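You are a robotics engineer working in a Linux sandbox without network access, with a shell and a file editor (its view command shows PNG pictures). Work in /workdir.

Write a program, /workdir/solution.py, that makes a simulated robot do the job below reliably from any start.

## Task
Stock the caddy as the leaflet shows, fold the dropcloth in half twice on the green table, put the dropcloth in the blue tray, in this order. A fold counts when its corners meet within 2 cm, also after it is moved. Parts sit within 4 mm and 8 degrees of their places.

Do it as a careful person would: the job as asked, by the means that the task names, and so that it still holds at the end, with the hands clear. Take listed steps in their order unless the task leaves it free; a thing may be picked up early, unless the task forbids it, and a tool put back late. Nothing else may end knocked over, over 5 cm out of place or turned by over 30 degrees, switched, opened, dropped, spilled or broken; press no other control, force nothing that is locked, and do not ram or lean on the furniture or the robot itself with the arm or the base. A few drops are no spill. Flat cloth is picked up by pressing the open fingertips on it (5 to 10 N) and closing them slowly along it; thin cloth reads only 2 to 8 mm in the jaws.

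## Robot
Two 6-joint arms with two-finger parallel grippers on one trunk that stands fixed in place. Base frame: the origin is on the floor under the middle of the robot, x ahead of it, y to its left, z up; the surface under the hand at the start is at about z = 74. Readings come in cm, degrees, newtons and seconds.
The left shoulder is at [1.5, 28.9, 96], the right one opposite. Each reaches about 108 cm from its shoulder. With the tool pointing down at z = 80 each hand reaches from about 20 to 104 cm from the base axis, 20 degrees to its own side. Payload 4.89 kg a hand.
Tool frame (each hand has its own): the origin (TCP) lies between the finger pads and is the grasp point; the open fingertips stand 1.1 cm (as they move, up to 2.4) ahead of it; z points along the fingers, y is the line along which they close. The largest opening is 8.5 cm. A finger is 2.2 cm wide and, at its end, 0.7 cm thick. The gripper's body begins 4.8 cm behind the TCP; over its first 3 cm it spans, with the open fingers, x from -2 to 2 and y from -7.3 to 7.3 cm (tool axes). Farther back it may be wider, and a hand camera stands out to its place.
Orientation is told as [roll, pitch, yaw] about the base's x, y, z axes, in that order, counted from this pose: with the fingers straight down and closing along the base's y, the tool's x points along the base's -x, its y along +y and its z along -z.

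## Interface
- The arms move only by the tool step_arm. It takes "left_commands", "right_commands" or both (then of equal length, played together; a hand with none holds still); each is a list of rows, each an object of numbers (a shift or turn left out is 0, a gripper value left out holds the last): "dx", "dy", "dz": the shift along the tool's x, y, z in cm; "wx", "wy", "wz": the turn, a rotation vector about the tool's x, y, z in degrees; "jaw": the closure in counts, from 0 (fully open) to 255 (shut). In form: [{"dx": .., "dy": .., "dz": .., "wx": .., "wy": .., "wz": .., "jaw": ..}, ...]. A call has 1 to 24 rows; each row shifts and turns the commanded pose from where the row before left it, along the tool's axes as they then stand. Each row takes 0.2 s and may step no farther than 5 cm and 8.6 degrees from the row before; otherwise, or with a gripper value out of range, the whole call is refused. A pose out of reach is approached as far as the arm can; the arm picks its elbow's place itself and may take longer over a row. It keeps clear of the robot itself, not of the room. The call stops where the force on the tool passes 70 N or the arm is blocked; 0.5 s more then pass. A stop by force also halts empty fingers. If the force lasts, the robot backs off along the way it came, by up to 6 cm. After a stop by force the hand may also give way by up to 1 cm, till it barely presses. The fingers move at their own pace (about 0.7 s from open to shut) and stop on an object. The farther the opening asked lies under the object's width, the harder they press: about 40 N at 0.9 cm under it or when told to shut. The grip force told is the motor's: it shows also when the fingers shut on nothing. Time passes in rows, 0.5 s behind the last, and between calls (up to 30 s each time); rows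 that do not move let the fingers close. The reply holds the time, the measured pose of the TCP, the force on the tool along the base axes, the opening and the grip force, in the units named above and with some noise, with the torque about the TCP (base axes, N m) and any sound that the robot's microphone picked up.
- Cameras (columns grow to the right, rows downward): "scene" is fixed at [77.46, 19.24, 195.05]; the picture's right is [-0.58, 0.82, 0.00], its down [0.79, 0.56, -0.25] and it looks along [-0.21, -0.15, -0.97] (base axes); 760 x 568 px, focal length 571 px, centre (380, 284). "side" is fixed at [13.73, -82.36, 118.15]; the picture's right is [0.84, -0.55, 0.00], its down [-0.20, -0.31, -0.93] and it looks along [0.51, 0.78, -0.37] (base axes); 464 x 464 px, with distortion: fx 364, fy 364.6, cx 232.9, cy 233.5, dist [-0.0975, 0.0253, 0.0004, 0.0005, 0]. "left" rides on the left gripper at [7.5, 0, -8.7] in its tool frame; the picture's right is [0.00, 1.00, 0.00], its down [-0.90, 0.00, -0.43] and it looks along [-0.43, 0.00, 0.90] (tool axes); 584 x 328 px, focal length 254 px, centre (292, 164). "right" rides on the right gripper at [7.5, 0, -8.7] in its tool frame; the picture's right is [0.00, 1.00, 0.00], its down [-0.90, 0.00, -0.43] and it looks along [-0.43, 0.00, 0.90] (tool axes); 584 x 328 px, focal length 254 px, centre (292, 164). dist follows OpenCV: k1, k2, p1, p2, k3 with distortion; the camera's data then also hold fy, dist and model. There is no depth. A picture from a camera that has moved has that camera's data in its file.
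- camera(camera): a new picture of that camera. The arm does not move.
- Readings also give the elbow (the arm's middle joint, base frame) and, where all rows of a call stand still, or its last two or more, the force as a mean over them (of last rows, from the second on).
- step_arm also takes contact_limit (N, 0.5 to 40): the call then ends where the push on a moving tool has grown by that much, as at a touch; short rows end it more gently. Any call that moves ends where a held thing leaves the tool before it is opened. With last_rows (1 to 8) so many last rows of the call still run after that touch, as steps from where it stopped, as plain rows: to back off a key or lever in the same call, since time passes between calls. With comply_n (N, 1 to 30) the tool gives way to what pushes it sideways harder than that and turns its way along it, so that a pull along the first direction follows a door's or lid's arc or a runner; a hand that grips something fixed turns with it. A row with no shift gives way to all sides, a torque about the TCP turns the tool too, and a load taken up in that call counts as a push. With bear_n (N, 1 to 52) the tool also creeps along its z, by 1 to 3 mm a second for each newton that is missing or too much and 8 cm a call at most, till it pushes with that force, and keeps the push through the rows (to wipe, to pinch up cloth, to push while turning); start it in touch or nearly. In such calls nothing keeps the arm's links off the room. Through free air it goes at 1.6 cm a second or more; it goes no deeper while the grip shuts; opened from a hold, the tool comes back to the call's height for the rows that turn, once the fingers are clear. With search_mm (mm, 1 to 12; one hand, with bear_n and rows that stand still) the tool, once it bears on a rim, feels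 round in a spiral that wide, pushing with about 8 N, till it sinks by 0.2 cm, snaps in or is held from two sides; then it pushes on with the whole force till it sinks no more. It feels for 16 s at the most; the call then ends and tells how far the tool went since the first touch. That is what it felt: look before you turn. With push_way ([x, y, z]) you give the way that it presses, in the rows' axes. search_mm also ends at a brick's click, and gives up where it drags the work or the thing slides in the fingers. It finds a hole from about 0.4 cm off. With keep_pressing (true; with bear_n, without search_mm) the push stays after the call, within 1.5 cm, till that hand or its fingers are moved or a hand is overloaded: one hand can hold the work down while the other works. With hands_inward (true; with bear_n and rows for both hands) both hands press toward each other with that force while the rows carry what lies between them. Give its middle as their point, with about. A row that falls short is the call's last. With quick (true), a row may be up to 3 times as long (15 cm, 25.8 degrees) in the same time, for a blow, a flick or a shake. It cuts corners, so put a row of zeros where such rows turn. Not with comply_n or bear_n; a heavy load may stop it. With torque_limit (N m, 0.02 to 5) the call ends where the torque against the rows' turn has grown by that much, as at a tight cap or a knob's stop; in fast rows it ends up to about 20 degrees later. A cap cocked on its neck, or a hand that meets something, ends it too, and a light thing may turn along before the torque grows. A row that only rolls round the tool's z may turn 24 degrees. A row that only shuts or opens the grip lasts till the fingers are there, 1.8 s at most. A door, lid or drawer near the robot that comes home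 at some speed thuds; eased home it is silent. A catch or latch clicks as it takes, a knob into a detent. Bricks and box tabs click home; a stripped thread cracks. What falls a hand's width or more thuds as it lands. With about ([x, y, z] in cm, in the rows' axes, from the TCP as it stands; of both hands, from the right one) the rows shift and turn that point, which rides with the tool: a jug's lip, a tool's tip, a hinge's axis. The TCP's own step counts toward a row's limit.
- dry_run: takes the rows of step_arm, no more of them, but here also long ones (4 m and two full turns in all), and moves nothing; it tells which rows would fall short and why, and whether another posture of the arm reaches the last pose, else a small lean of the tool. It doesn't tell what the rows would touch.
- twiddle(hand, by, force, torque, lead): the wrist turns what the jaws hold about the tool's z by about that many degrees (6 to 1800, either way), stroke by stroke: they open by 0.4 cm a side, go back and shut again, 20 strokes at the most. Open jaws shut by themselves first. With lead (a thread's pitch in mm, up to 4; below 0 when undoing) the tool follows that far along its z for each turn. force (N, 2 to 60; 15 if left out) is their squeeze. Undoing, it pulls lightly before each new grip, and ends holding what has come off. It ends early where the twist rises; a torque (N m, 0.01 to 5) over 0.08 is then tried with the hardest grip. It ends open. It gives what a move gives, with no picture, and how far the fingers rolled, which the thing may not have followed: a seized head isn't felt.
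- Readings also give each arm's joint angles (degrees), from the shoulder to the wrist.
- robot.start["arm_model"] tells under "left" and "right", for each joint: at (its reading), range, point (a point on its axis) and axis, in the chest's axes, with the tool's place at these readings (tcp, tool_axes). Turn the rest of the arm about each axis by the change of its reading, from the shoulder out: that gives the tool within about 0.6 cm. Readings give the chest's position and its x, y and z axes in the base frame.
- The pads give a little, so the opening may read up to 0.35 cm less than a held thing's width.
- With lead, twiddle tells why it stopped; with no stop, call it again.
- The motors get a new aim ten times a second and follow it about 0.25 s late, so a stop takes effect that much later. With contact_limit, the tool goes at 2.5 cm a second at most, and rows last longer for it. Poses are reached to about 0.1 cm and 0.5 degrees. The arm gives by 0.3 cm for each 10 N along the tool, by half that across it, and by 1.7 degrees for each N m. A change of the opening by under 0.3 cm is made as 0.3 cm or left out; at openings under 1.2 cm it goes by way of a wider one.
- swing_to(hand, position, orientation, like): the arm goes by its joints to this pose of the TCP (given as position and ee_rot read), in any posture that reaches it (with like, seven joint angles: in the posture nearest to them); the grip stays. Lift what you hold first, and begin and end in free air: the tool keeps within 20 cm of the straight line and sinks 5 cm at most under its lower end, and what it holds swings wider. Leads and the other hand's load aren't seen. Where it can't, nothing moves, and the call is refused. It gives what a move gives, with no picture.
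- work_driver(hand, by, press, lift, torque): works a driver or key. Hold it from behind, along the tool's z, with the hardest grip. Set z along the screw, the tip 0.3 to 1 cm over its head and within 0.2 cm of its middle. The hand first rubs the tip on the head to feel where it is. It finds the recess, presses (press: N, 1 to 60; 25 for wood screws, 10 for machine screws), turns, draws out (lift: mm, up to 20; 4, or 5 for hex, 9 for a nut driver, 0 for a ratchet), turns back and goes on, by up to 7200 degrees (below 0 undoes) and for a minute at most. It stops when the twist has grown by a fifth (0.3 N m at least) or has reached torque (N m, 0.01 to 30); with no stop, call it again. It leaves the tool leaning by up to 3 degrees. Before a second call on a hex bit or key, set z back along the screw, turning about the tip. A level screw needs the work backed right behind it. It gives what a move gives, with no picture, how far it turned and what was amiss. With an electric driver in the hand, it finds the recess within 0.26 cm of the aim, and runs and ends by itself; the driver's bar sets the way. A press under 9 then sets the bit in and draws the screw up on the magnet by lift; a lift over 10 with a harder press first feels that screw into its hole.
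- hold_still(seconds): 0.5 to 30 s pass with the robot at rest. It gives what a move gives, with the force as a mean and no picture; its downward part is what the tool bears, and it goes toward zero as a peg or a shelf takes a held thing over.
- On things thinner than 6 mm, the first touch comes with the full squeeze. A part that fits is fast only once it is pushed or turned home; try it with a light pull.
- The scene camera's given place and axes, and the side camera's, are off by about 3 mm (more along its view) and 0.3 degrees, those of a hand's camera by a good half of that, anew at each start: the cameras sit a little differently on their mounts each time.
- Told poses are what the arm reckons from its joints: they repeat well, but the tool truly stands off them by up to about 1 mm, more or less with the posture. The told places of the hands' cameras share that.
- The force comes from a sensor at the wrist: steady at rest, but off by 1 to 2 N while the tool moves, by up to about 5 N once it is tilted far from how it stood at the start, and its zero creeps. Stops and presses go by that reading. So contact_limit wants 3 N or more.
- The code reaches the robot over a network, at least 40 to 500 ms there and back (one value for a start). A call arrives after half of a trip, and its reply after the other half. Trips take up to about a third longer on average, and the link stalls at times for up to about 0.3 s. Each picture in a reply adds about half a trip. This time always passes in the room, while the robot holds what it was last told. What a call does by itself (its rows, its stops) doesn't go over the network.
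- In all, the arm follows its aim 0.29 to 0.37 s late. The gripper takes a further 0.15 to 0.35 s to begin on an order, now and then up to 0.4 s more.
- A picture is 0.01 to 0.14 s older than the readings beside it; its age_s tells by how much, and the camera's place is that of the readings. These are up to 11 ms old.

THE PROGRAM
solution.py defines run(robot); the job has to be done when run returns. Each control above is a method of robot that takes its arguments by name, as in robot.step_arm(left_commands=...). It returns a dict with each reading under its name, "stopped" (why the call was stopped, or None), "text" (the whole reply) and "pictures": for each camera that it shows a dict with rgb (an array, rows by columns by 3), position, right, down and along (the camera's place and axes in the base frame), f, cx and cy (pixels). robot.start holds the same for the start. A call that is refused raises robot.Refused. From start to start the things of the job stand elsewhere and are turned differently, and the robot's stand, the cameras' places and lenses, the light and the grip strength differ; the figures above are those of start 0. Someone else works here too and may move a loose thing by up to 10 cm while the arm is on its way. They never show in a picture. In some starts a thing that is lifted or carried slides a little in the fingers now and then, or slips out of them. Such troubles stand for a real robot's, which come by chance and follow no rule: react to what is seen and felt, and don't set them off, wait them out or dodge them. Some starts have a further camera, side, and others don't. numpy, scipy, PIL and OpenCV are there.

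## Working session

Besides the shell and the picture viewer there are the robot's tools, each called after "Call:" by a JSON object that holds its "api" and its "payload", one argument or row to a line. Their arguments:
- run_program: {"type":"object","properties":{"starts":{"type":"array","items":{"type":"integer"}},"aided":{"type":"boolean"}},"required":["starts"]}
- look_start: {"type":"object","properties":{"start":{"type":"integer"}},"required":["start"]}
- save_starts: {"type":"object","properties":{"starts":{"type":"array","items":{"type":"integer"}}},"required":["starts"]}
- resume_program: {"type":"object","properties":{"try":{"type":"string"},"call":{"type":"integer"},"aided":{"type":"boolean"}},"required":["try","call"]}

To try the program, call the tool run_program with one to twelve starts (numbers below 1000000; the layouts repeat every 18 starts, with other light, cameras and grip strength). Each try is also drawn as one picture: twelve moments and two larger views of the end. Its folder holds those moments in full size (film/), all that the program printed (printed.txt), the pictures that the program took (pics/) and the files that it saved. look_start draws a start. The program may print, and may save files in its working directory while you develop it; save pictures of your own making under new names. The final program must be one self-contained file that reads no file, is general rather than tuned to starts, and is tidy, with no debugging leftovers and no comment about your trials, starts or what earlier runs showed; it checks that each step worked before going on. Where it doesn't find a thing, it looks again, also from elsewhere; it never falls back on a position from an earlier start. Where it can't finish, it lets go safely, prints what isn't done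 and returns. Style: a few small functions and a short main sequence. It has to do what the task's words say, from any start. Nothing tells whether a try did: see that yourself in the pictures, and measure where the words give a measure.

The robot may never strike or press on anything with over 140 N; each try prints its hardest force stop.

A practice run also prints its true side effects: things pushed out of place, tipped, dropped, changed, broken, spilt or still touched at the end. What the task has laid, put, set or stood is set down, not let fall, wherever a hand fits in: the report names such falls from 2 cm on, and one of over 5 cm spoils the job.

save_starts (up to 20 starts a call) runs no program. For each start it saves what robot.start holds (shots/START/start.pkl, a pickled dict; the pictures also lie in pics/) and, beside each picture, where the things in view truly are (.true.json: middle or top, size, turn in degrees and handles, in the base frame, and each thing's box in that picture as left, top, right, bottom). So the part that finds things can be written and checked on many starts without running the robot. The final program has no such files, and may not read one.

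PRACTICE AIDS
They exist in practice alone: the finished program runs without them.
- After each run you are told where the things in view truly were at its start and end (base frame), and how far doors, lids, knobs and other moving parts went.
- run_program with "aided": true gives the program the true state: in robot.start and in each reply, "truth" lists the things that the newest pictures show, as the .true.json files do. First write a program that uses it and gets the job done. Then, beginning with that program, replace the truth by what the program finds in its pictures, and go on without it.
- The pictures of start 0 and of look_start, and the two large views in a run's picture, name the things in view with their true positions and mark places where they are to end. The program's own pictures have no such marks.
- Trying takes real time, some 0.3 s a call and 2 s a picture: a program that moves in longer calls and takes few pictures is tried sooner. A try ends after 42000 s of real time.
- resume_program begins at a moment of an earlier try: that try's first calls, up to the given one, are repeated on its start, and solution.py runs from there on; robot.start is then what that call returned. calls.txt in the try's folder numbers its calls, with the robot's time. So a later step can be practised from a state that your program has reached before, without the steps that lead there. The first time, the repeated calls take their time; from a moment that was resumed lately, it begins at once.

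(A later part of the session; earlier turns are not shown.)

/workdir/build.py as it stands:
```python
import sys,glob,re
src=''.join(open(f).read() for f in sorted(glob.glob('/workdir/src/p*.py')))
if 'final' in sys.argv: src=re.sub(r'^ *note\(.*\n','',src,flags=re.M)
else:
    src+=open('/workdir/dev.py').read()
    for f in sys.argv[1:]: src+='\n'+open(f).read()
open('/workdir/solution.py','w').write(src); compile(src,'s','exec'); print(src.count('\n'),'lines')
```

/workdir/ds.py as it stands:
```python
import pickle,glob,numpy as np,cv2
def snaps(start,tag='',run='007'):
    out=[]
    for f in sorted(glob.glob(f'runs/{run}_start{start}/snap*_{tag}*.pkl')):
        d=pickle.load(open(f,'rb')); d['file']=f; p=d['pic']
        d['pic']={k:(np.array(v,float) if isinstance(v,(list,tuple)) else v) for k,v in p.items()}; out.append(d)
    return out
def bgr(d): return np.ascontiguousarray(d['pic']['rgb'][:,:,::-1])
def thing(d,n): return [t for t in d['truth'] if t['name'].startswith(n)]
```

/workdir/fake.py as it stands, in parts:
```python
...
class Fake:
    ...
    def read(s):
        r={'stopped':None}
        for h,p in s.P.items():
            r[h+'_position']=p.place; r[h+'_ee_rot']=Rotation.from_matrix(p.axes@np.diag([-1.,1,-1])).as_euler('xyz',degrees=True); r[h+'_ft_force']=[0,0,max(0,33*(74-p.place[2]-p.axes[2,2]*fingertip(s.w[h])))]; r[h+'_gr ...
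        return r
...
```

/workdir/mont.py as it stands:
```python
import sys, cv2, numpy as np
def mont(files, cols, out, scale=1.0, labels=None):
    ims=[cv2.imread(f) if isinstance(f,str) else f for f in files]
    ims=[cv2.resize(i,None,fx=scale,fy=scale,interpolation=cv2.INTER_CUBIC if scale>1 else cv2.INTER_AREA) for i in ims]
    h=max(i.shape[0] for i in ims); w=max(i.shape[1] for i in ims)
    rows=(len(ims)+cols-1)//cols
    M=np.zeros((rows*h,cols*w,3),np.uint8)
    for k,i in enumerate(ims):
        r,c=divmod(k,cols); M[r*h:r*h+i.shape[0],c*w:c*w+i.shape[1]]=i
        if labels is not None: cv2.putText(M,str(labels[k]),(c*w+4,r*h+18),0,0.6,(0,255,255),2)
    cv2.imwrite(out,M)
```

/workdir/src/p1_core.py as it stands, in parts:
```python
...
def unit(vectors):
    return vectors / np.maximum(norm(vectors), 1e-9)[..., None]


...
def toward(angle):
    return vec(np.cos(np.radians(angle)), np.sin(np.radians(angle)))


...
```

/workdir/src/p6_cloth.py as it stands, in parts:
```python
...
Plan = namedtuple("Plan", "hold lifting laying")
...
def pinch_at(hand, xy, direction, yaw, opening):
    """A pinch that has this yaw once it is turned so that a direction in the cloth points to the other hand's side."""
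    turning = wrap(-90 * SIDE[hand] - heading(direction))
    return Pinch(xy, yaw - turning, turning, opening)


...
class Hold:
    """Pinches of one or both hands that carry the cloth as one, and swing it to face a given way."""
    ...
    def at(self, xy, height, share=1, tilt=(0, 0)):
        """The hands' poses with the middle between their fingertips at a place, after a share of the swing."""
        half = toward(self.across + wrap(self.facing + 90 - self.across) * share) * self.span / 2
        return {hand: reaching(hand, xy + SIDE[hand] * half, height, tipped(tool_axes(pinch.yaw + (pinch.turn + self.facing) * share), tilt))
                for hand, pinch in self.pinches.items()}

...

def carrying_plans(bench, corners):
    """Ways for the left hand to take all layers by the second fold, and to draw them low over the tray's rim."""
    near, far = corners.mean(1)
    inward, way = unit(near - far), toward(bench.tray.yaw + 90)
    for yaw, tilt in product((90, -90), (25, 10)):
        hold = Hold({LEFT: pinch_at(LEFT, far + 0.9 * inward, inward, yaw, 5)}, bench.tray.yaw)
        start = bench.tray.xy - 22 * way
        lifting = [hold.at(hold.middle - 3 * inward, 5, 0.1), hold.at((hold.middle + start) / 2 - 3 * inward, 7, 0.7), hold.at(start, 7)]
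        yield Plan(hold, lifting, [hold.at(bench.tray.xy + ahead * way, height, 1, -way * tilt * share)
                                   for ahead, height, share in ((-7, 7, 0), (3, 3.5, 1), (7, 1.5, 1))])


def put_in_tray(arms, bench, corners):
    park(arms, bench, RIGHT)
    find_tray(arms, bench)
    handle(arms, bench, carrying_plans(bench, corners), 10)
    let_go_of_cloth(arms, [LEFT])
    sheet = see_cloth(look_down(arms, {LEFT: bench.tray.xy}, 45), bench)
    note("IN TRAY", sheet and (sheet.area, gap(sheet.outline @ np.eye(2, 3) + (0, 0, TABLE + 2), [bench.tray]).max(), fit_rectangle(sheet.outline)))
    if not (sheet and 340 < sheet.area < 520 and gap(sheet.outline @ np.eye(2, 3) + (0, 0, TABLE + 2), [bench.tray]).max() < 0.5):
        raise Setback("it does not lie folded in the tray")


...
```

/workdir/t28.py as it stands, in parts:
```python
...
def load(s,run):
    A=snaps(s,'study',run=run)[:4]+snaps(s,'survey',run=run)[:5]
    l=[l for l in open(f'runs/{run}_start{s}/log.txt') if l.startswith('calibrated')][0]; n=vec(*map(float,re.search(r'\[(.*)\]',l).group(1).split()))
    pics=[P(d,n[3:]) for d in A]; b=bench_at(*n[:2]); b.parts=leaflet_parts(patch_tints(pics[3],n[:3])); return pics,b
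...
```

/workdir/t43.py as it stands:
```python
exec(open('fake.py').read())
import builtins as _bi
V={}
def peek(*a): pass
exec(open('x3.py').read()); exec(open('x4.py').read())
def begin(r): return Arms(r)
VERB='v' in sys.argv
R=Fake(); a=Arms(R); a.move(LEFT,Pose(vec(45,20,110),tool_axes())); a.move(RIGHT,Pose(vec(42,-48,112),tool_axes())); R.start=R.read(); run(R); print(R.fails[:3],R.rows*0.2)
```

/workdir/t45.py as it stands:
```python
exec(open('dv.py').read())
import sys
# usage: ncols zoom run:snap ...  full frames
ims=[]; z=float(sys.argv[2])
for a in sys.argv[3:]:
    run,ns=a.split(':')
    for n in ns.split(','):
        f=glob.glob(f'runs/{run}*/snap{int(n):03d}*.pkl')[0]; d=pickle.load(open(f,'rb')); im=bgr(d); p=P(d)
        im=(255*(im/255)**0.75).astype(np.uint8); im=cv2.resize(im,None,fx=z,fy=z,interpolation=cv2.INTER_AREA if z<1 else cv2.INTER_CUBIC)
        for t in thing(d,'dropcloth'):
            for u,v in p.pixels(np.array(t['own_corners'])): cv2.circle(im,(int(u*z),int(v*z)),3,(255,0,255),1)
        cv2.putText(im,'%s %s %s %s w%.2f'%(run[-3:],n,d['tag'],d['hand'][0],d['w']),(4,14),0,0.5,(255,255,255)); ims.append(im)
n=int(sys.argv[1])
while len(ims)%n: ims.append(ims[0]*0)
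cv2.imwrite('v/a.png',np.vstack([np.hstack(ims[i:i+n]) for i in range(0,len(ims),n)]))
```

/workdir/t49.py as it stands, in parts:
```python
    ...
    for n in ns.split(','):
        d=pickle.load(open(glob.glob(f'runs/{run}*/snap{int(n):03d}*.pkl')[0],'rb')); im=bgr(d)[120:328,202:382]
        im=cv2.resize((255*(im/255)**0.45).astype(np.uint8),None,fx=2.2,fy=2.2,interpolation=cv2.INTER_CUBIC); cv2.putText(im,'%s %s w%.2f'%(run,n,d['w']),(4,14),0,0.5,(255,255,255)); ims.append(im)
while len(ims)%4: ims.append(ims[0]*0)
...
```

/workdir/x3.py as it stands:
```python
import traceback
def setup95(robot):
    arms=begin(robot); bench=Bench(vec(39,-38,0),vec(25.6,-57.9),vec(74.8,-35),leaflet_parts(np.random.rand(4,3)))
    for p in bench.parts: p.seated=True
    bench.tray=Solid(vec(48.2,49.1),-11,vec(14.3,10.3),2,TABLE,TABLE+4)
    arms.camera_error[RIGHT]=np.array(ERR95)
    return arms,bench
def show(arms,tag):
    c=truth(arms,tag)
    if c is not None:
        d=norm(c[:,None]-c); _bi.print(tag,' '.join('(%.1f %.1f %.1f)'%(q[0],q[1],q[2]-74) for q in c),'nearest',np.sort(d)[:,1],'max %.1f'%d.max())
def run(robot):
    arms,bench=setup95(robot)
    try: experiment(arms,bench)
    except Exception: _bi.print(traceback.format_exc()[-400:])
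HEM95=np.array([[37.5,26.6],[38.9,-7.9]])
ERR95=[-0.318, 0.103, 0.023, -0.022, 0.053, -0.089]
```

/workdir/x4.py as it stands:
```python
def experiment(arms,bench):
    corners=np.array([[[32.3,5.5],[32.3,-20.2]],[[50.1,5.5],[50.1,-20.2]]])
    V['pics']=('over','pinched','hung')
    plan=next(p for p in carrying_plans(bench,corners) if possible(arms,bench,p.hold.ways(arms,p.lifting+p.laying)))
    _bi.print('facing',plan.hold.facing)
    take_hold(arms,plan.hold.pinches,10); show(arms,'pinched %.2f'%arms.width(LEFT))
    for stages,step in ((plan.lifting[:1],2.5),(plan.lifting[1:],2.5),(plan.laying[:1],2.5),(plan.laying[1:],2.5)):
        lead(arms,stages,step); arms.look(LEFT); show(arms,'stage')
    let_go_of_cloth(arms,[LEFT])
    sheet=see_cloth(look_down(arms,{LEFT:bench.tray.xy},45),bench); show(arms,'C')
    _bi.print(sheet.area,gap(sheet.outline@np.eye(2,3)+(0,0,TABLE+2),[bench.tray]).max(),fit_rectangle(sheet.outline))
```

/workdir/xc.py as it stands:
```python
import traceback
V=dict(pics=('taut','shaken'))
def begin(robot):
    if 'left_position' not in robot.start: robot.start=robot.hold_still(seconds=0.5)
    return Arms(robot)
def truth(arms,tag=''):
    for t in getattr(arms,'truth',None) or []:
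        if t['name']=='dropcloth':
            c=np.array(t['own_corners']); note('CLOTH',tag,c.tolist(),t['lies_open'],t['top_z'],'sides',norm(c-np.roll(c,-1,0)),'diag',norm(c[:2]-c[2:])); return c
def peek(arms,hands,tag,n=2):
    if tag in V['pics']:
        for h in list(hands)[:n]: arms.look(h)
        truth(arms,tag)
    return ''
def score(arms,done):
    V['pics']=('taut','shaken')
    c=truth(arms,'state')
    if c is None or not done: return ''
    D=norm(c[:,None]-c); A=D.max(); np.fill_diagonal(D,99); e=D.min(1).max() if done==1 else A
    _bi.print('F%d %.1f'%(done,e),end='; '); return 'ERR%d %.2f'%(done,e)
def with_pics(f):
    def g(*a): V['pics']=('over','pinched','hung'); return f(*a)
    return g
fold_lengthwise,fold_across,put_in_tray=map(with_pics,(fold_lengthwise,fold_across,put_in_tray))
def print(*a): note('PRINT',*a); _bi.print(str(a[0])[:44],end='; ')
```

Call:
{"api": "resume_program", "payload": {
  "try": "019_start95",
  "call": 462,
  "aided": true
}}

```text
start 95: the program ran to its end; ended at 689 s after 30 calls; force stops 0; side effects: none; picture: runs/024_start95/film.png
truly, at the start (base frame, cm): sage sample pot middle [54.3, -43.7, 76.9], turned -60.0 degrees; brick sample pot middle [49.9, -19.4, 76.9], turned -24.0 degrees; slate sample pot middle [54.1, -52.4, 76.9], turned -120.0 degrees; trim sample pot middle [54.1, -32.0, 76.9], turned -66.0 degrees; mini roller sleeve middle [61.5, -49.2, 79.0], turned -62.0 degrees; mini roller sleeve middle [71.8, -45.0, 79.0], turned -177.0 degrees; painter tape roll middle [65.8, -6.6, 75.8], turned 95.0 degrees; wall filler bottle middle [63.8, -35.5, 79.0], turned -98.0 degrees; sanding block middle [63.4, -54.8, 77.3], turned -92.0 degrees; dropcloth middle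 [51.5, 9.8, 76.6], its own corners [[45.7, 11.3, 74.1], [58.4, -1.3, 76.8], [50.4, 14.7, 81.8], [47.2, 24.0, 74.1]], 17% lying open; green table top [60.5, 5.0, 74.0], turned -90.0 degrees; blue tray top [48.2, 49.1, 74.4], turned -101.0 degrees; paint caddy middle [39.0, -38.0, 77.0], turned -90.0 degrees; leaflet middle [85.2, -35.0, 97.3], turned -90.0 degrees
truly, at the end (base frame, cm): sage sample pot middle [34.4, -28.5, 77.8], turned -61.0 degrees; brick sample pot middle [34.5, -34.8, 77.8], turned 12.0 degrees; slate sample pot middle [34.5, -41.1, 77.8], turned -159.0 degrees; trim sample pot middle [34.5, -47.7, 77.8], turned -105.0 degrees; mini roller sleeve middle [40.0, -28.2, 79.9], turned -62.0 degrees; mini roller sleeve middle [45.7, -28.2, 79.9], turned -176.0 degrees; painter tape roll middle [43.1, -37.8, 76.7], turned 61.0 degrees; wall filler bottle middle [43.0, -38.0, 79.9], turned -98.0 degrees; sanding block middle [42.9, -48.0, 78.2], turned -90.0 degrees; dropcloth middle [48.0, 46.9, 75.3], its own corners [[54.0, 36.0, 74.5], [53.8, 35.6, 74.7], [54.6, 35.5, 74.7], [55.3, 38.5, 75.2]], 22% lying open; green table top [60.5, 5.0, 74.0], turned -90.0 degrees; blue tray top [48.2, 49.1, 74.4], turned -101.0 degrees; blue tray middle [48.2, 49.1, 76.0], turned -101.0 degrees; paint caddy middle [39.0, -38.0, 77.0], turned -90.0 degrees
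facing -11
pinched 0.76 (34.1 -20.0 0.1) (33.2 -19.2 0.1) (33.2 -19.8 0.2) (34.4 -19.6 0.7) nearest [0.78 0.61 0.61 0.78] max 1.4
stage (38.4 -20.4 0.1) (37.4 -19.6 0.1) (37.5 -20.2 0.2) (38.7 -19.7 0.8) nearest [0.93 0.62 0.62 1.03] max 1.5
stage (56.6 15.0 0.1) (56.0 13.9 0.1) (56.5 14.0 0.2) (55.5 15.5 0.8) nearest [1.01 0.52 0.52 1.4 ] max 1.9
stage (52.4 25.1 0.1) (51.4 24.4 0.1) (51.9 24.2 0.2) (51.8 26.3 0.6) nearest [1.03 0.55 0.55 1.43] max 2.1
stage (54.0 36.0 0.5) (53.8 35.6 0.7) (54.6 35.5 0.7) (55.3 38.5 1.2) nearest [0.49 0.49 0.81 2.9 ] max 3.3
C (54.0 36.0 0.5) (53.8 35.6 0.7) (54.6 35.5 0.7) (55.3 38.5 1.2) nearest [0.49 0.49 0.81 2.9 ] max 3.3
400.76870652815705 -0.011817478993325636 (array([[36.48, 40.26],
       [54.7 , 35.55],
       [62.39, 55.12],
       [38.22, 57.53]], dtype=float32), np.float64(2.0835459202166544))
```

```bash
cd /workdir && grep -v "^  snap" runs/024*/log.txt | grep ">" | cut -c1-150 | head -50; python3 t45.py 3 1 024:1,2,3,4,5,6,7
```

```text
  > take_hold l 12 [49.16, -7.22, 77.65] [0.1, 0.1, 0.0] F [0.4, 1.6, 0.9] w 5.04 0.1 t 652.5 17 
  > take_hold l 5 [49.22, -7.23, 76.44] [-0.1, 0.0, 0.0] F [0.2, 2.5, 7.6] w 5.08 1.3 t 655.5 41 
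  > play l 3 [49.23, -7.27, 76.41] [-0.1, 0.1, -0.1] F [-0.6, 2.9, 10.1] w 5.08 2.4 t 657.1 56 
  > play l 12 [49.26, -7.3, 76.74] [-0.2, -0.5, -0.1] F [2.1, 2.3, 8.4] w 0.8 34.3 t 661.4 106 
  > take_hold l 3 [49.14, -7.18, 78.87] [0.0, -0.3, -0.1] F [0.4, 1.9, 0.3] w 0.76 31.8 t 663.4 132 
  > lead l 2 [52.13, -7.21, 81.47] [0.0, -0.3, 7.8] F [-0.2, 2.1, -0.3] w 0.76 31.4 t 665.8 158 
  > lead l 16 [44.09, 27.63, 83.48] [-0.3, 0.0, 78.7] F [1.2, 2.1, 0.3] w 0.23 8.6 t 671.1 212 
  > lead l 7 [47.01, 42.34, 83.51] [-0.1, -0.1, 78.6] F [0.4, 1.3, 0.5] w 0.23 9.1 t 674.4 247 
  > lead l 7 [49.98, 57.2, 78.38] [-0.2, 24.9, 78.7] F [-0.2, 0.0, 4.9] w 0.23 8.6 t 677.8 285 
  > let_go_of_cloth l 1 [49.99, 57.24, 78.44] [-0.2, 24.8, 78.7] F [0.6, 1.1, 0.8] w 3.23 0.0 t 681.0 318 
  > let_go_of_cloth l 8 [49.99, 57.53, 94.94] [-0.1, -0.3, 78.8] F [0.3, 2.3, 0.1] w 4.51 0.0 t 684.0 333 
  > look_down l 11 [54.75, 49.12, 108.52] [-0.3, 15.2, -0.2] F [0.9, 2.3, 0.0] w 1.51 0.0 t 688.0 340 
```

View /workdir/v/a.png

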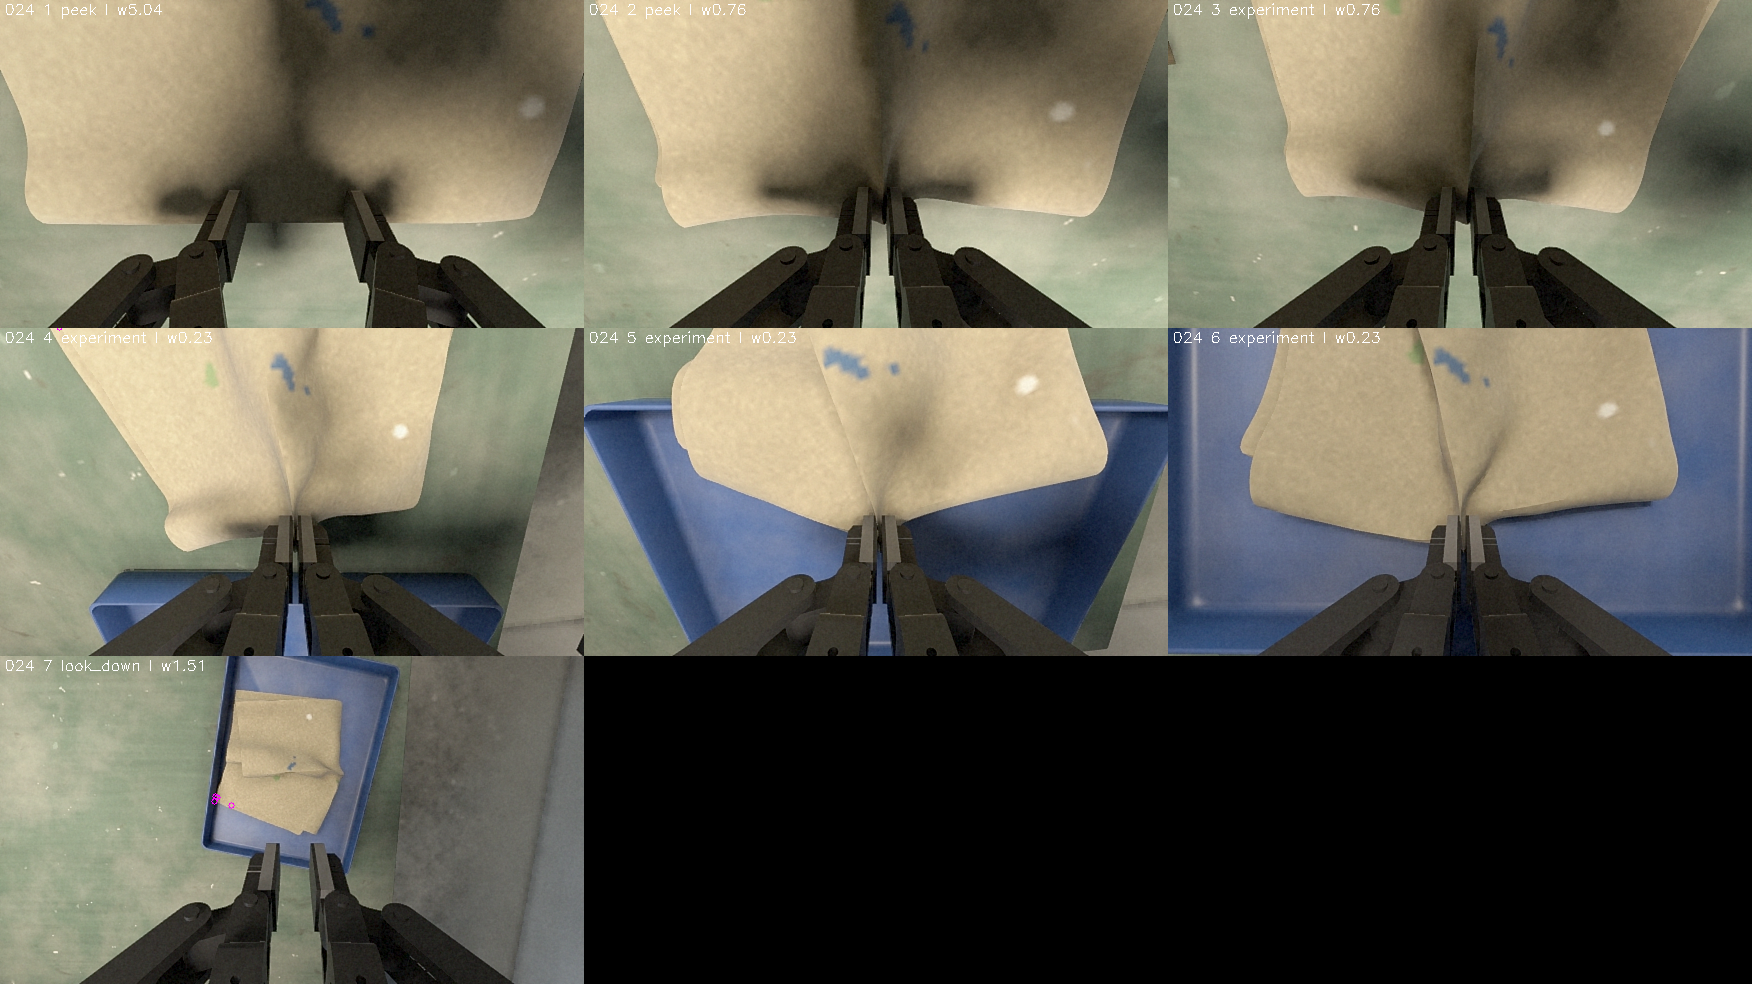

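```bash
cd /workdir; cat > t50.py <<'E'
exec(open('dv.py').read())
import sys
ims=[]
for a in sys.argv[1:]:
    run,ns=a.split(':')
    for n in ns.split(','):
        d=pickle.load(open(glob.glob(f'runs/{run}*/snap{int(n):03d}*.pkl')[0],'rb')); im=bgr(d)[0:328,110:400].astype(np.float32)
        im=np.clip(im+2.0*(im-cv2.GaussianBlur(im,(0,0),6)),0,255)
        im=cv2.resize((255*(im/255)**0.7).astype(np.uint8),None,fx=2.2,fy=2.2,interpolation=cv2.INTER_CUBIC); cv2.putText(im,'%s %s w%.2f'%(run,n,d['w']),(4,14),0,0.5,(255,255,255)); ims.append(im)
while len(ims)%3: ims.append(ims[0]*0)
cv2.imwrite('v/a.png',np.vstack([np.hstack(ims[i:i+3]) for i in range(0,len(ims),3)]))
E
python3 t50.py 023:2,3,4,5,6,7
```

```text
(no output)
```

View /workdir/v/a.png

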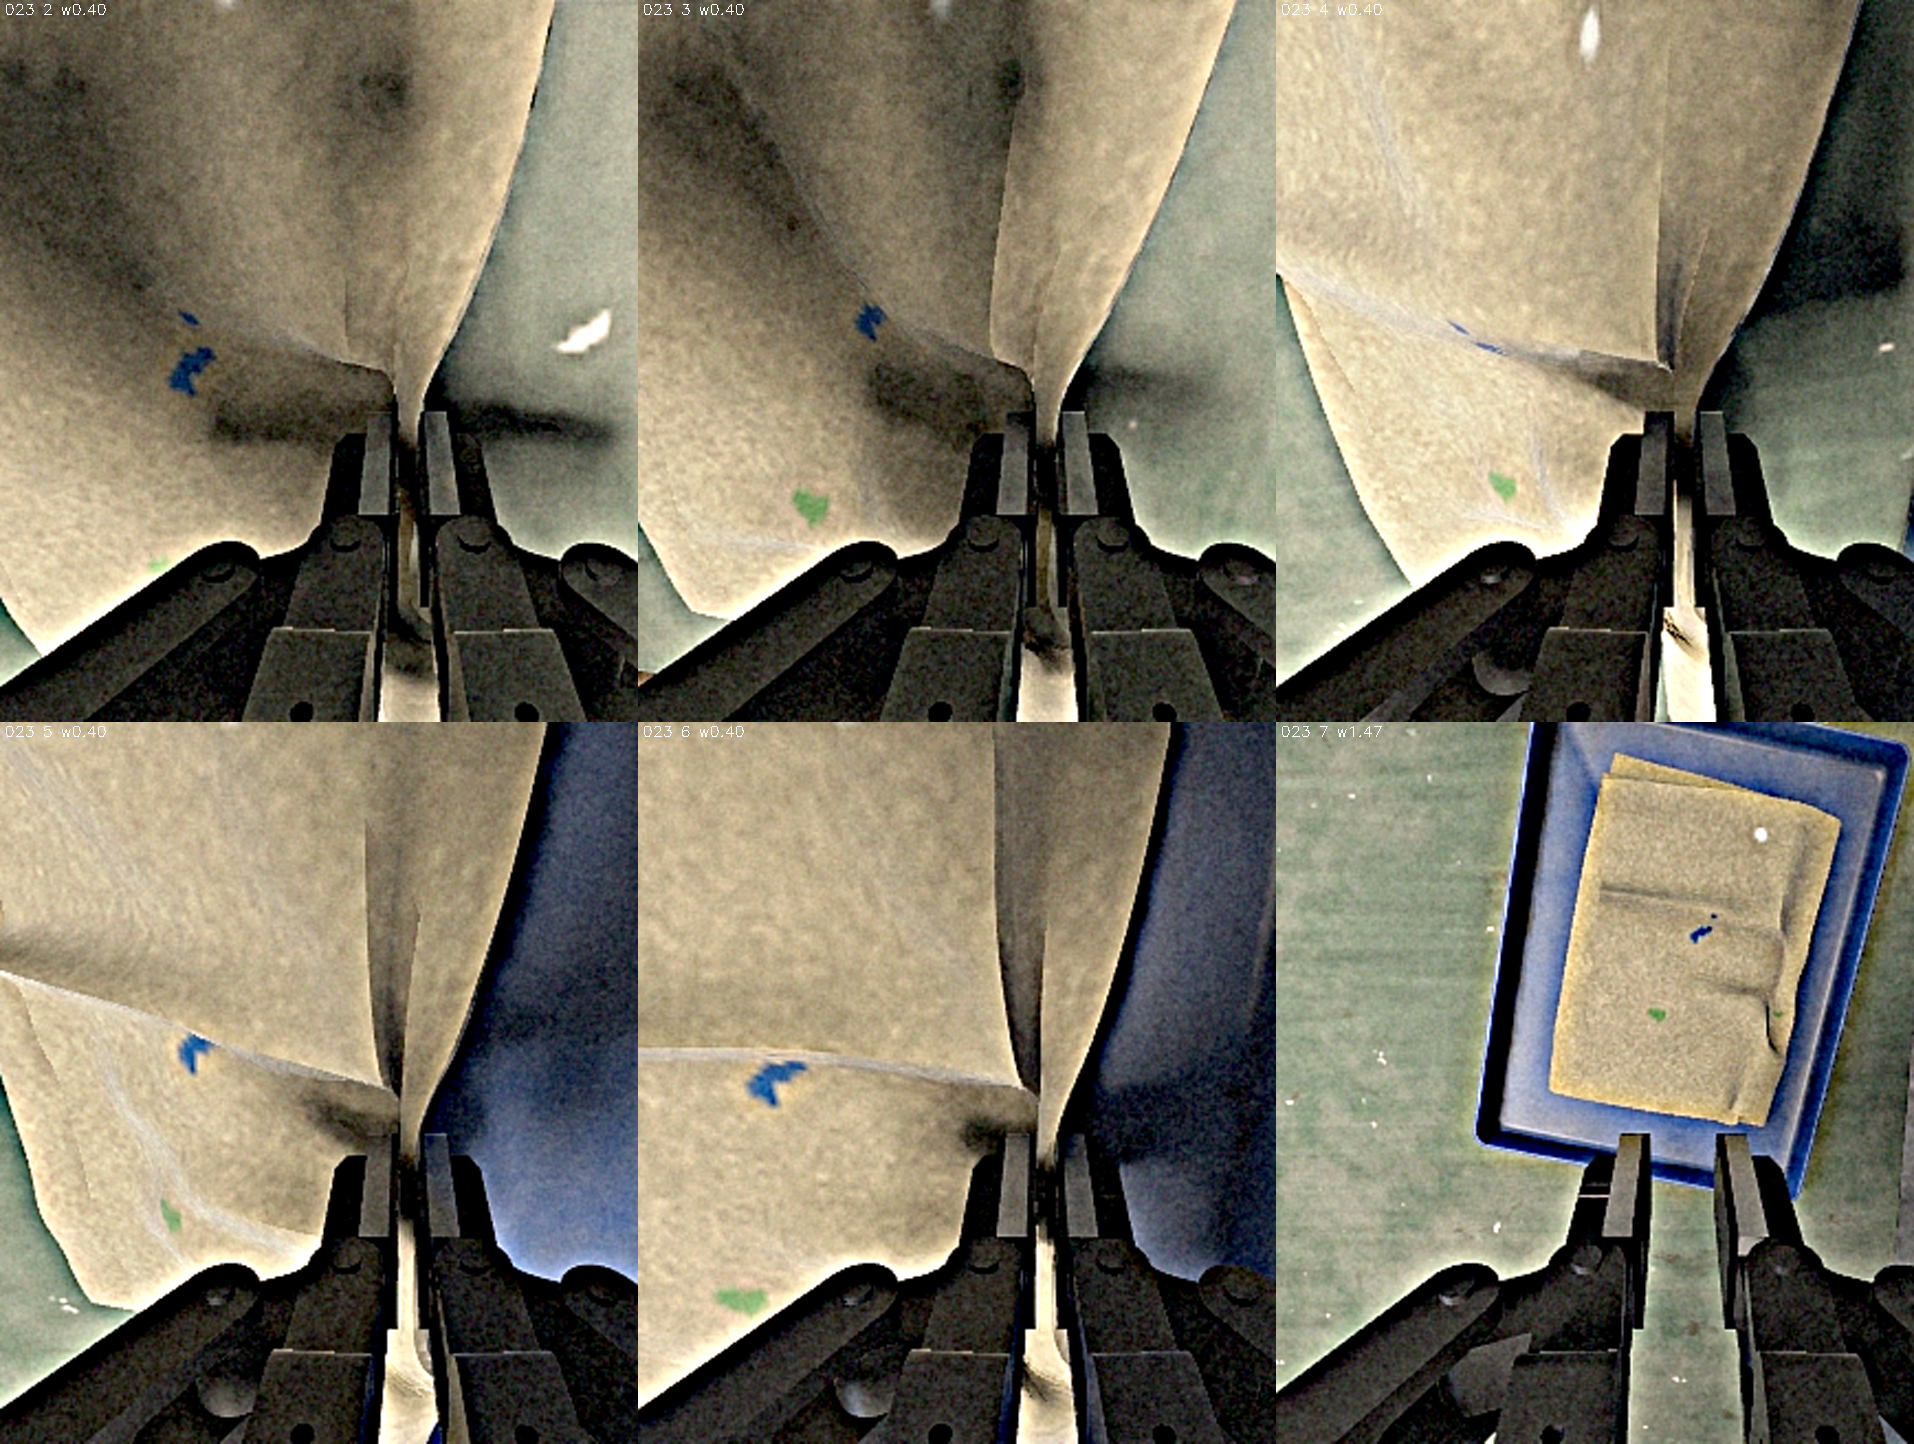

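```bash
cd /workdir && python3 - <<'E'
s=open('src/p6_cloth.py').read()
a=s.index('def carrying_plans'); b=s.index('def put_in_tray')
s=s[:a]+'''def carrying_plans(bench, corners):
    """Ways for the left hand to take all layers by the second fold, and to draw them low over the tray's rim."""
    near, far = corners.mean(1)
    inward, way = unit(near - far), toward(bench.tray.yaw + 90)
    for yaw in (0, 180):
        hold = Hold({LEFT: pinch_at(LEFT, far + 0.7 * inward, inward, yaw, 5)._replace(bias=inward)}, bench.tray.yaw)
        start = bench.tray.xy - 22 * way
        lifting = [hold.at(hold.middle - 3 * inward, 3, 0.1), hold.at((hold.middle + start) / 2 - 3 * inward, 3.5, 0.7), hold.at(start, 5.5)]
        yield Plan(hold, lifting, [hold.at(bench.tray.xy + ahead * way, height) for ahead, height in ((-16, 6.5), (-7, 6.5), (3, 3.5), (7.5, 1.3))])


'''+s[b:]
open('src/p6_cloth.py','w').write(s)
E
sed -i 's/(plan.laying\[:1\],2.5),(plan.laying\[1:\],2.5)/(plan.laying[:2],2.5),(plan.laying[2:],2.5)/' x4.py
python3 build.py xc.py x3.py x4.py && python3 t43.py v | tail -18 | grep -v stage
```

```text
1694 lines
pinched 0.30 (0.0 0.0 -74.0) (0.0 0.0 -74.0) (0.0 0.0 -74.0) (0.0 0.0 -74.0) nearest [0. 0. 0. 0.] max 0.0
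    ([52.4, -7.3, 3.0], [0, 0, -82]) 0.0
    ([44.0, 27.5, 5.5], [0, 0, -11]) 0.0
    ([46.9, 42.2, 6.5], [0, 0, -11]) 0.0
    ([49.6, 56.5, 1.3], [0, 0, -11]) 0.0
    ([49.6, 56.5, 1.4], [0, 0, -11]) 3.2
    ([49.6, 56.5, 18.2], [0, 0, -11]) 4.5
    ([54.1, 49.1, 32.2], [0, 15, 0]) 1.5
C (0.0 0.0 -74.0) (0.0 0.0 -74.0) (0.0 0.0 -74.0) (0.0 0.0 -74.0) nearest [0. 0. 0. 0.] max 0.0
290.00493172061556 40.12939613600231 (array([[38.81,  1.11],
       [49.04, -5.37],
       [57.97, 15.45],
       [50.93, 25.8 ]], dtype=float32), np.float64(2.12636831737286))
[] 28.6
```

Call:
{"api": "resume_program", "payload": {
  "try": "019_start95",
  "call": 462,
  "aided": true
}}

```text
start 95: the program ran to its end; ended at 692 s after 31 calls; force stops 0; side effects: none; picture: runs/025_start95/film.png
truly, at the start (base frame, cm): sage sample pot middle [54.3, -43.7, 76.9], turned -60.0 degrees; brick sample pot middle [49.9, -19.4, 76.9], turned -24.0 degrees; slate sample pot middle [54.1, -52.4, 76.9], turned -120.0 degrees; trim sample pot middle [54.1, -32.0, 76.9], turned -66.0 degrees; mini roller sleeve middle [61.5, -49.2, 79.0], turned -62.0 degrees; mini roller sleeve middle [71.8, -45.0, 79.0], turned -177.0 degrees; painter tape roll middle [65.8, -6.6, 75.8], turned 95.0 degrees; wall filler bottle middle [63.8, -35.5, 79.0], turned -98.0 degrees; sanding block middle [63.4, -54.8, 77.3], turned -92.0 degrees; dropcloth middle [51.5, 9.8, 76.6], its own corners [[45.7, 11.3, 74.1], [58.4, -1.3, 76.8], [50.4, 14.7, 81.8], [47.2, 24.0, 74.1]], 17% lying open; green table top [60.5, 5.0, 74.0], turned -90.0 degrees; blue tray top [48.2, 49.1, 74.4], turned -101.0 degrees; paint caddy middle [39.0, -38.0, 77.0], turned -90.0 degrees; leaflet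 middle [85.2, -35.0, 97.3], turned -90.0 degrees
truly, at the end (base frame, cm): sage sample pot middle [34.4, -28.5, 77.8], turned -61.0 degrees; brick sample pot middle [34.5, -34.8, 77.8], turned 12.0 degrees; slate sample pot middle [34.5, -41.1, 77.8], turned -159.0 degrees; trim sample pot middle [34.5, -47.7, 77.8], turned -105.0 degrees; mini roller sleeve middle [40.0, -28.2, 79.9], turned -62.0 degrees; mini roller sleeve middle [45.7, -28.2, 79.9], turned -176.0 degrees; painter tape roll middle [43.1, -37.8, 76.7], turned 61.0 degrees; wall filler bottle middle [43.0, -38.0, 79.9], turned -98.0 degrees; sanding block middle [42.9, -48.0, 78.2], turned -90.0 degrees; dropcloth middle [49.0, 50.5, 74.8], its own corners [[59.6, 39.8, 74.6], [58.9, 40.0, 74.7], [59.5, 40.1, 74.8], [59.6, 39.8, 75.1]], 25% lying open; green table top [60.5, 5.0, 74.0], turned -90.0 degrees; blue tray top [48.2, 49.1, 74.4], turned -101.0 degrees; blue tray middle [48.2, 49.1, 76.0], turned -101.0 degrees; paint caddy middle [39.0, -38.0, 77.0], turned -90.0 degrees
facing -11
pinched 0.36 (34.1 -20.0 0.1) (33.1 -19.1 0.1) (33.1 -19.8 0.2) (33.0 -19.9 0.5) nearest [1.02 0.71 0.33 0.33] max 1.3
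stage (40.4 -20.6 0.1) (39.4 -19.9 0.1) (39.4 -20.4 0.2) (39.4 -20.5 0.5) nearest [1.02 0.51 0.32 0.32] max 1.2
stage (55.9 14.9 0.1) (55.0 14.1 0.1) (55.6 14.0 0.2) (55.7 14.0 0.6) nearest [0.95 0.62 0.41 0.41] max 1.2
stage (57.4 28.6 0.1) (56.4 27.9 0.1) (56.9 27.8 0.2) (57.0 27.6 0.3) nearest [0.95 0.52 0.24 0.24] max 1.2
stage (59.5 39.7 0.6) (58.8 39.8 0.7) (59.5 39.9 0.8) (59.5 39.6 1.1) nearest [0.28 0.71 0.28 0.42] max 0.8
C (59.6 39.8 0.6) (58.9 40.0 0.7) (59.5 40.1 0.8) (59.6 39.8 1.1) nearest [0.37 0.62 0.37 0.44] max 0.8
437.7868259634415 -0.8134429506516643 (array([[34.17, 45.21],
       [60.15, 39.97],
       [60.76, 57.5 ],
       [38.48, 62.75]], dtype=float32), np.float64(1.2339603652748938))
```

```bash
cd /workdir; grep ">" runs/025*/log.txt | cut -c1-150 | head -7; python3 t45.py 3 1 025:1,2,3,4,6,7
```

```text
  > take_hold l 20 [49.42, -7.18, 77.66] [-2.3, 0.3, -90.3] F [0.7, 2.4, 1.0] w 5.04 0.1 t 654.1 21 
  > take_hold l 5 [49.46, -7.17, 76.28] [-2.4, 0.3, -90.4] F [0.7, 2.8, 4.6] w 5.04 1.0 t 657.1 35 
  > play l 3 [49.49, -7.18, 76.24] [-2.6, 0.2, -90.4] F [-0.2, 3.7, 7.8] w 5.08 2.0 t 658.7 52 
  > play l 3 [49.49, -7.2, 76.23] [-2.7, 0.2, -90.4] F [-0.4, 4.1, 10.1] w 5.08 2.5 t 660.4 74 
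  > play l 12 [47.28, -7.3, 76.94] [-2.2, 0.0, -90.1] F [4.8, 1.6, 16.4] w 0.71 39.2 t 664.2 134 
  > take_hold l 3 [46.95, -7.2, 78.64] [-2.4, 0.1, -90.1] F [0.8, 2.2, -0.7] w 0.36 43.8 t 667.0 172 
  > lead l 3 [52.36, -7.22, 79.47] [0.2, 0.1, -82.4] F [-0.1, 1.8, -0.1] w 0.36 43.8 t 669.5 208 
```

View /workdir/v/a.png

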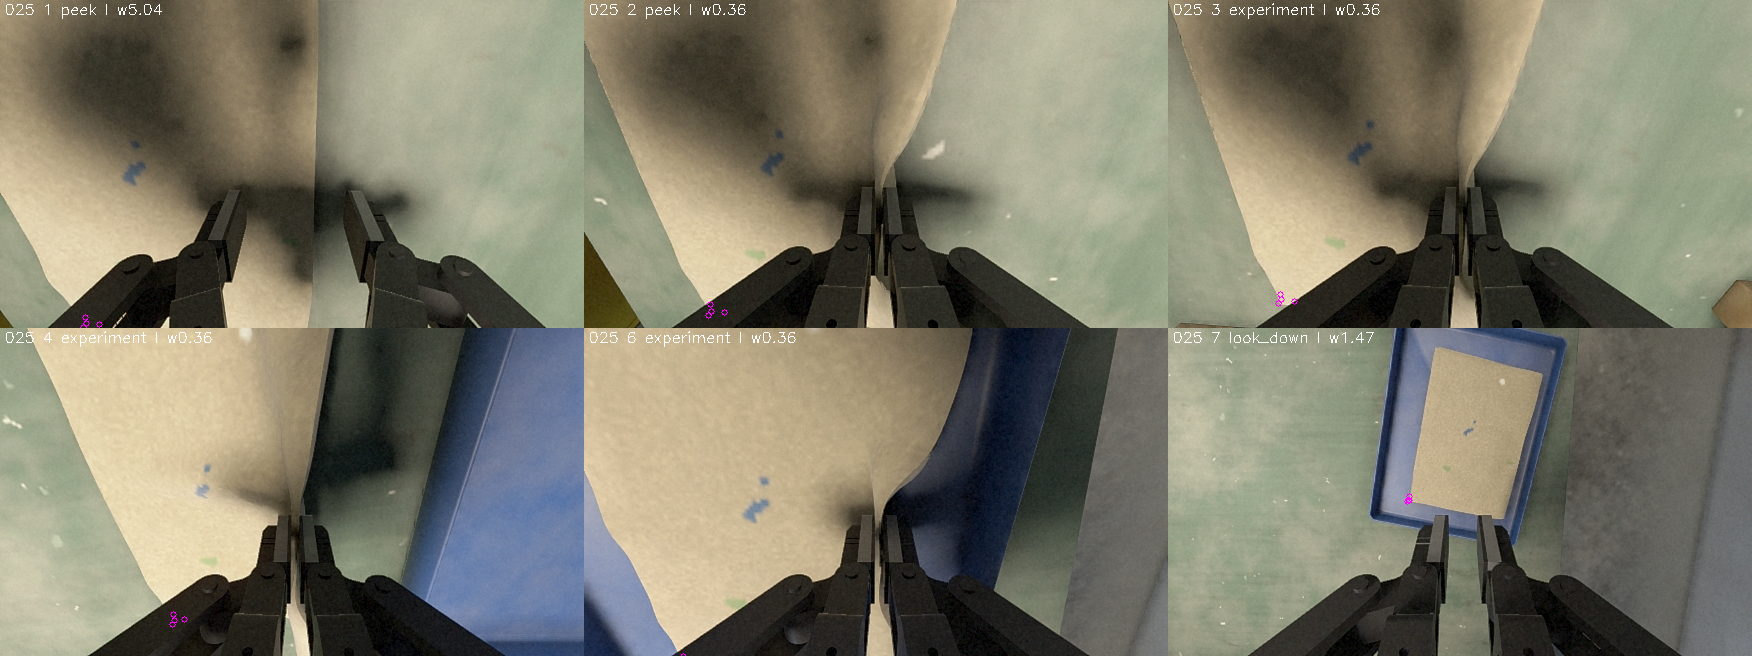

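```bash
cd /workdir && cat t31.py; cat dv.py | head -40
```

```text
exec(open('fake.py').read())
import traceback,time as _tm,builtins as _bi
_T0=_tm.time(); exec(open('x2.py').read())
VERB='v' in sys.argv
def attempt(name,f,*a):
    R.fails.clear(); n=R.rows; t=time.process_time(); R.cpu=0
    try: r=f(*a); print(name,'ok',len(R.fails),'time',round((R.rows-n)*0.2),'cpu',round(time.process_time()-t-R.cpu,1)); return r
    except Setback as e: print(name,'FAILED',e,len(R.fails),R.fails[:3]); raise
def timed(f):
    def g(s,**k):
        t=time.process_time(); r=f(s,**k); s.cpu=getattr(s,'cpu',0)+time.process_time()-t; return r
    return g
Fake.dry_run=timed(Fake.dry_run); Fake.step_arm=timed(Fake.step_arm)
def past(h):
    for back in (23,42): look_down(arms,{OTHER[h]:vec(max(fingertips_of(arms,h)[0][0]-back,30),lane(b)+SIDE[OTHER[h]]*5)},54)
def both(): look_down(arms,{h:vec(b.caddy[0]+8,lane(b)+SIDE[h]*15) for h in HANDS},50)
def step(name,h,rel,inw):
    past(h); hx=fingertips_of(arms,h)[0]
    p=attempt(name,handle,arms,b,spreading_plans(arms,b,Sheet(None,0,0,[Tip(hx+rel,toward(inw),1,0.3)],True),h,True)); let_go_of_cloth(arms,[h]); return p
for k in [int(a) for a in sys.argv[1:] if a.isdigit()]:
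  try:
    b,c=bench_of(k); R=Fake(); arms=Arms(R); print('LAYOUT',k,b.caddy[:2],'lane',lane(b)-b.caddy[1]); both()
    sh=Sheet(None,0,0,[Tip(c[i],unit(c.mean(0)-c[i]),1,0.3) for i in(3,1)],True)
    park(arms,b,RIGHT); attempt('trail',handle,arms,b,trailing_plans(arms,b,sh,LEFT))
    step('stretch',LEFT,(-36,-29),40)
    if 'long' in sys.argv: step('long',RIGHT,(-28,33),-30); p=step('flat',LEFT,(-29,4),-45); h=RIGHT
    else: p=step('flat',RIGHT,(-26,17),10); h=LEFT
    ends=[fingertips_of(arms,x)[0] for x in HANDS]; d=toward(heading(ends[0]-ends[1])-90); end=np.mean(ends,0)
    past(h); let_go_of_cloth(arms,[h]); both()
    hem=find_hem(rect(end-d*21,46,35,heading(d))); print(hem.round(),b.corner)
    plan=attempt('fold1',handle,arms,b,first_fold_plans(b,hem)); assert corners_below(arms,b,plan) is None; d1=attempt('finish',finish_fold,arms,plan,None,0); both()
    m=plan.edge-d1*12.5; d2=attempt('fold2',fold_across,arms,b,rect(m,35,25)); m=m+d2*6.3
    for kind,into in (('S',0),('short',0),('long',0),('two',0),('back',0)):
        both()
        try: attempt(kind+str(into),carry,arms,b,rect(m,17.5,25),m+d1*12+d2*8,kind,into)
        except Setback: pass
  except Setback: print(traceback.format_exc()[-500:],R.fails[-2:])
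import glob
def note(*a): pass
for f in sorted(glob.glob('/workdir/src/p[1-8]*.py')): exec(compile(open(f).read(),f,'exec'))
from ds import *
from mont import mont
import time
np.set_printoptions(precision=2,suppress=True,linewidth=200)
def P(d,err=None): return Picture(d['pic'],Pose(*d['tcp']),d['w']).correct(d.get('err',np.zeros(6)) if err is None else err)
def draw(pic,edges,solids=(),gain=1,s=2,col=(0,0,255),im=None):
    if im is None: im=cv2.resize((np.clip(pic.rgb[:,:,::-1]*gain/255,0,1)**0.7*255).astype(np.uint8),None,fx=s,fy=s,interpolation=cv2.INTER_CUBIC)
    for u,v in pic.pixels(edges[pic.shows(edges[:,0],solids),0]): cv2.circle(im,(int(u*s*16-8),int(v*s*16-8)),10,col,-1,cv2.LINE_AA,4)
    return im
def bench_at(cx,cy): return Bench(vec(cx,cy,0),vec(cx-13.4,cy-19.9),vec(cx+35.8,cy+3),[])
def show_sheet(pics,bench,sheet=None,c=None,half=(30,36),cell=0.15,marks=()):
    grid=level_grid(bench.corner+(30,62),half,TABLE+0.2,cell)
    acc=np.zeros(grid.shape); n=np.zeros(grid.shape[:2])
    for p in pics:
        s=p.shows(grid); acc+=p.colours(grid)*s[...,None]; n+=s
    im=np.ascontiguousarray((acc/np.maximum(n,1)[...,None]).astype(np.uint8)[:,:,::-1])
    px=lambda xy:tuple(int(v) for v in ((xy[:2]-grid[0,0,:2])/cell)[::-1])
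    if sheet:
        for q in sheet.outline[::3]: cv2.circle(im,px(q),0,(0,0,255))
        for t in sheet.tips: cv2.line(im,px(t.xy),px(t.xy+3*t.inward),(255,0,0),1); cv2.putText(im,'%d'%(t.quality*100),px(t.xy-2*t.inward),0,0.4,(0,255,255))
        cv2.putText(im,'%d %s'%(sheet.area,sheet.whole),(4,14),0,0.45,(255,255,255))
    if c is not None:
        for k,q in enumerate(c): cv2.circle(im,px(vec(*q)),3,(255,0,255),1)
    for q in marks: cv2.circle(im,px(vec(*q)),6,(0,255,0),2)
    return im
```

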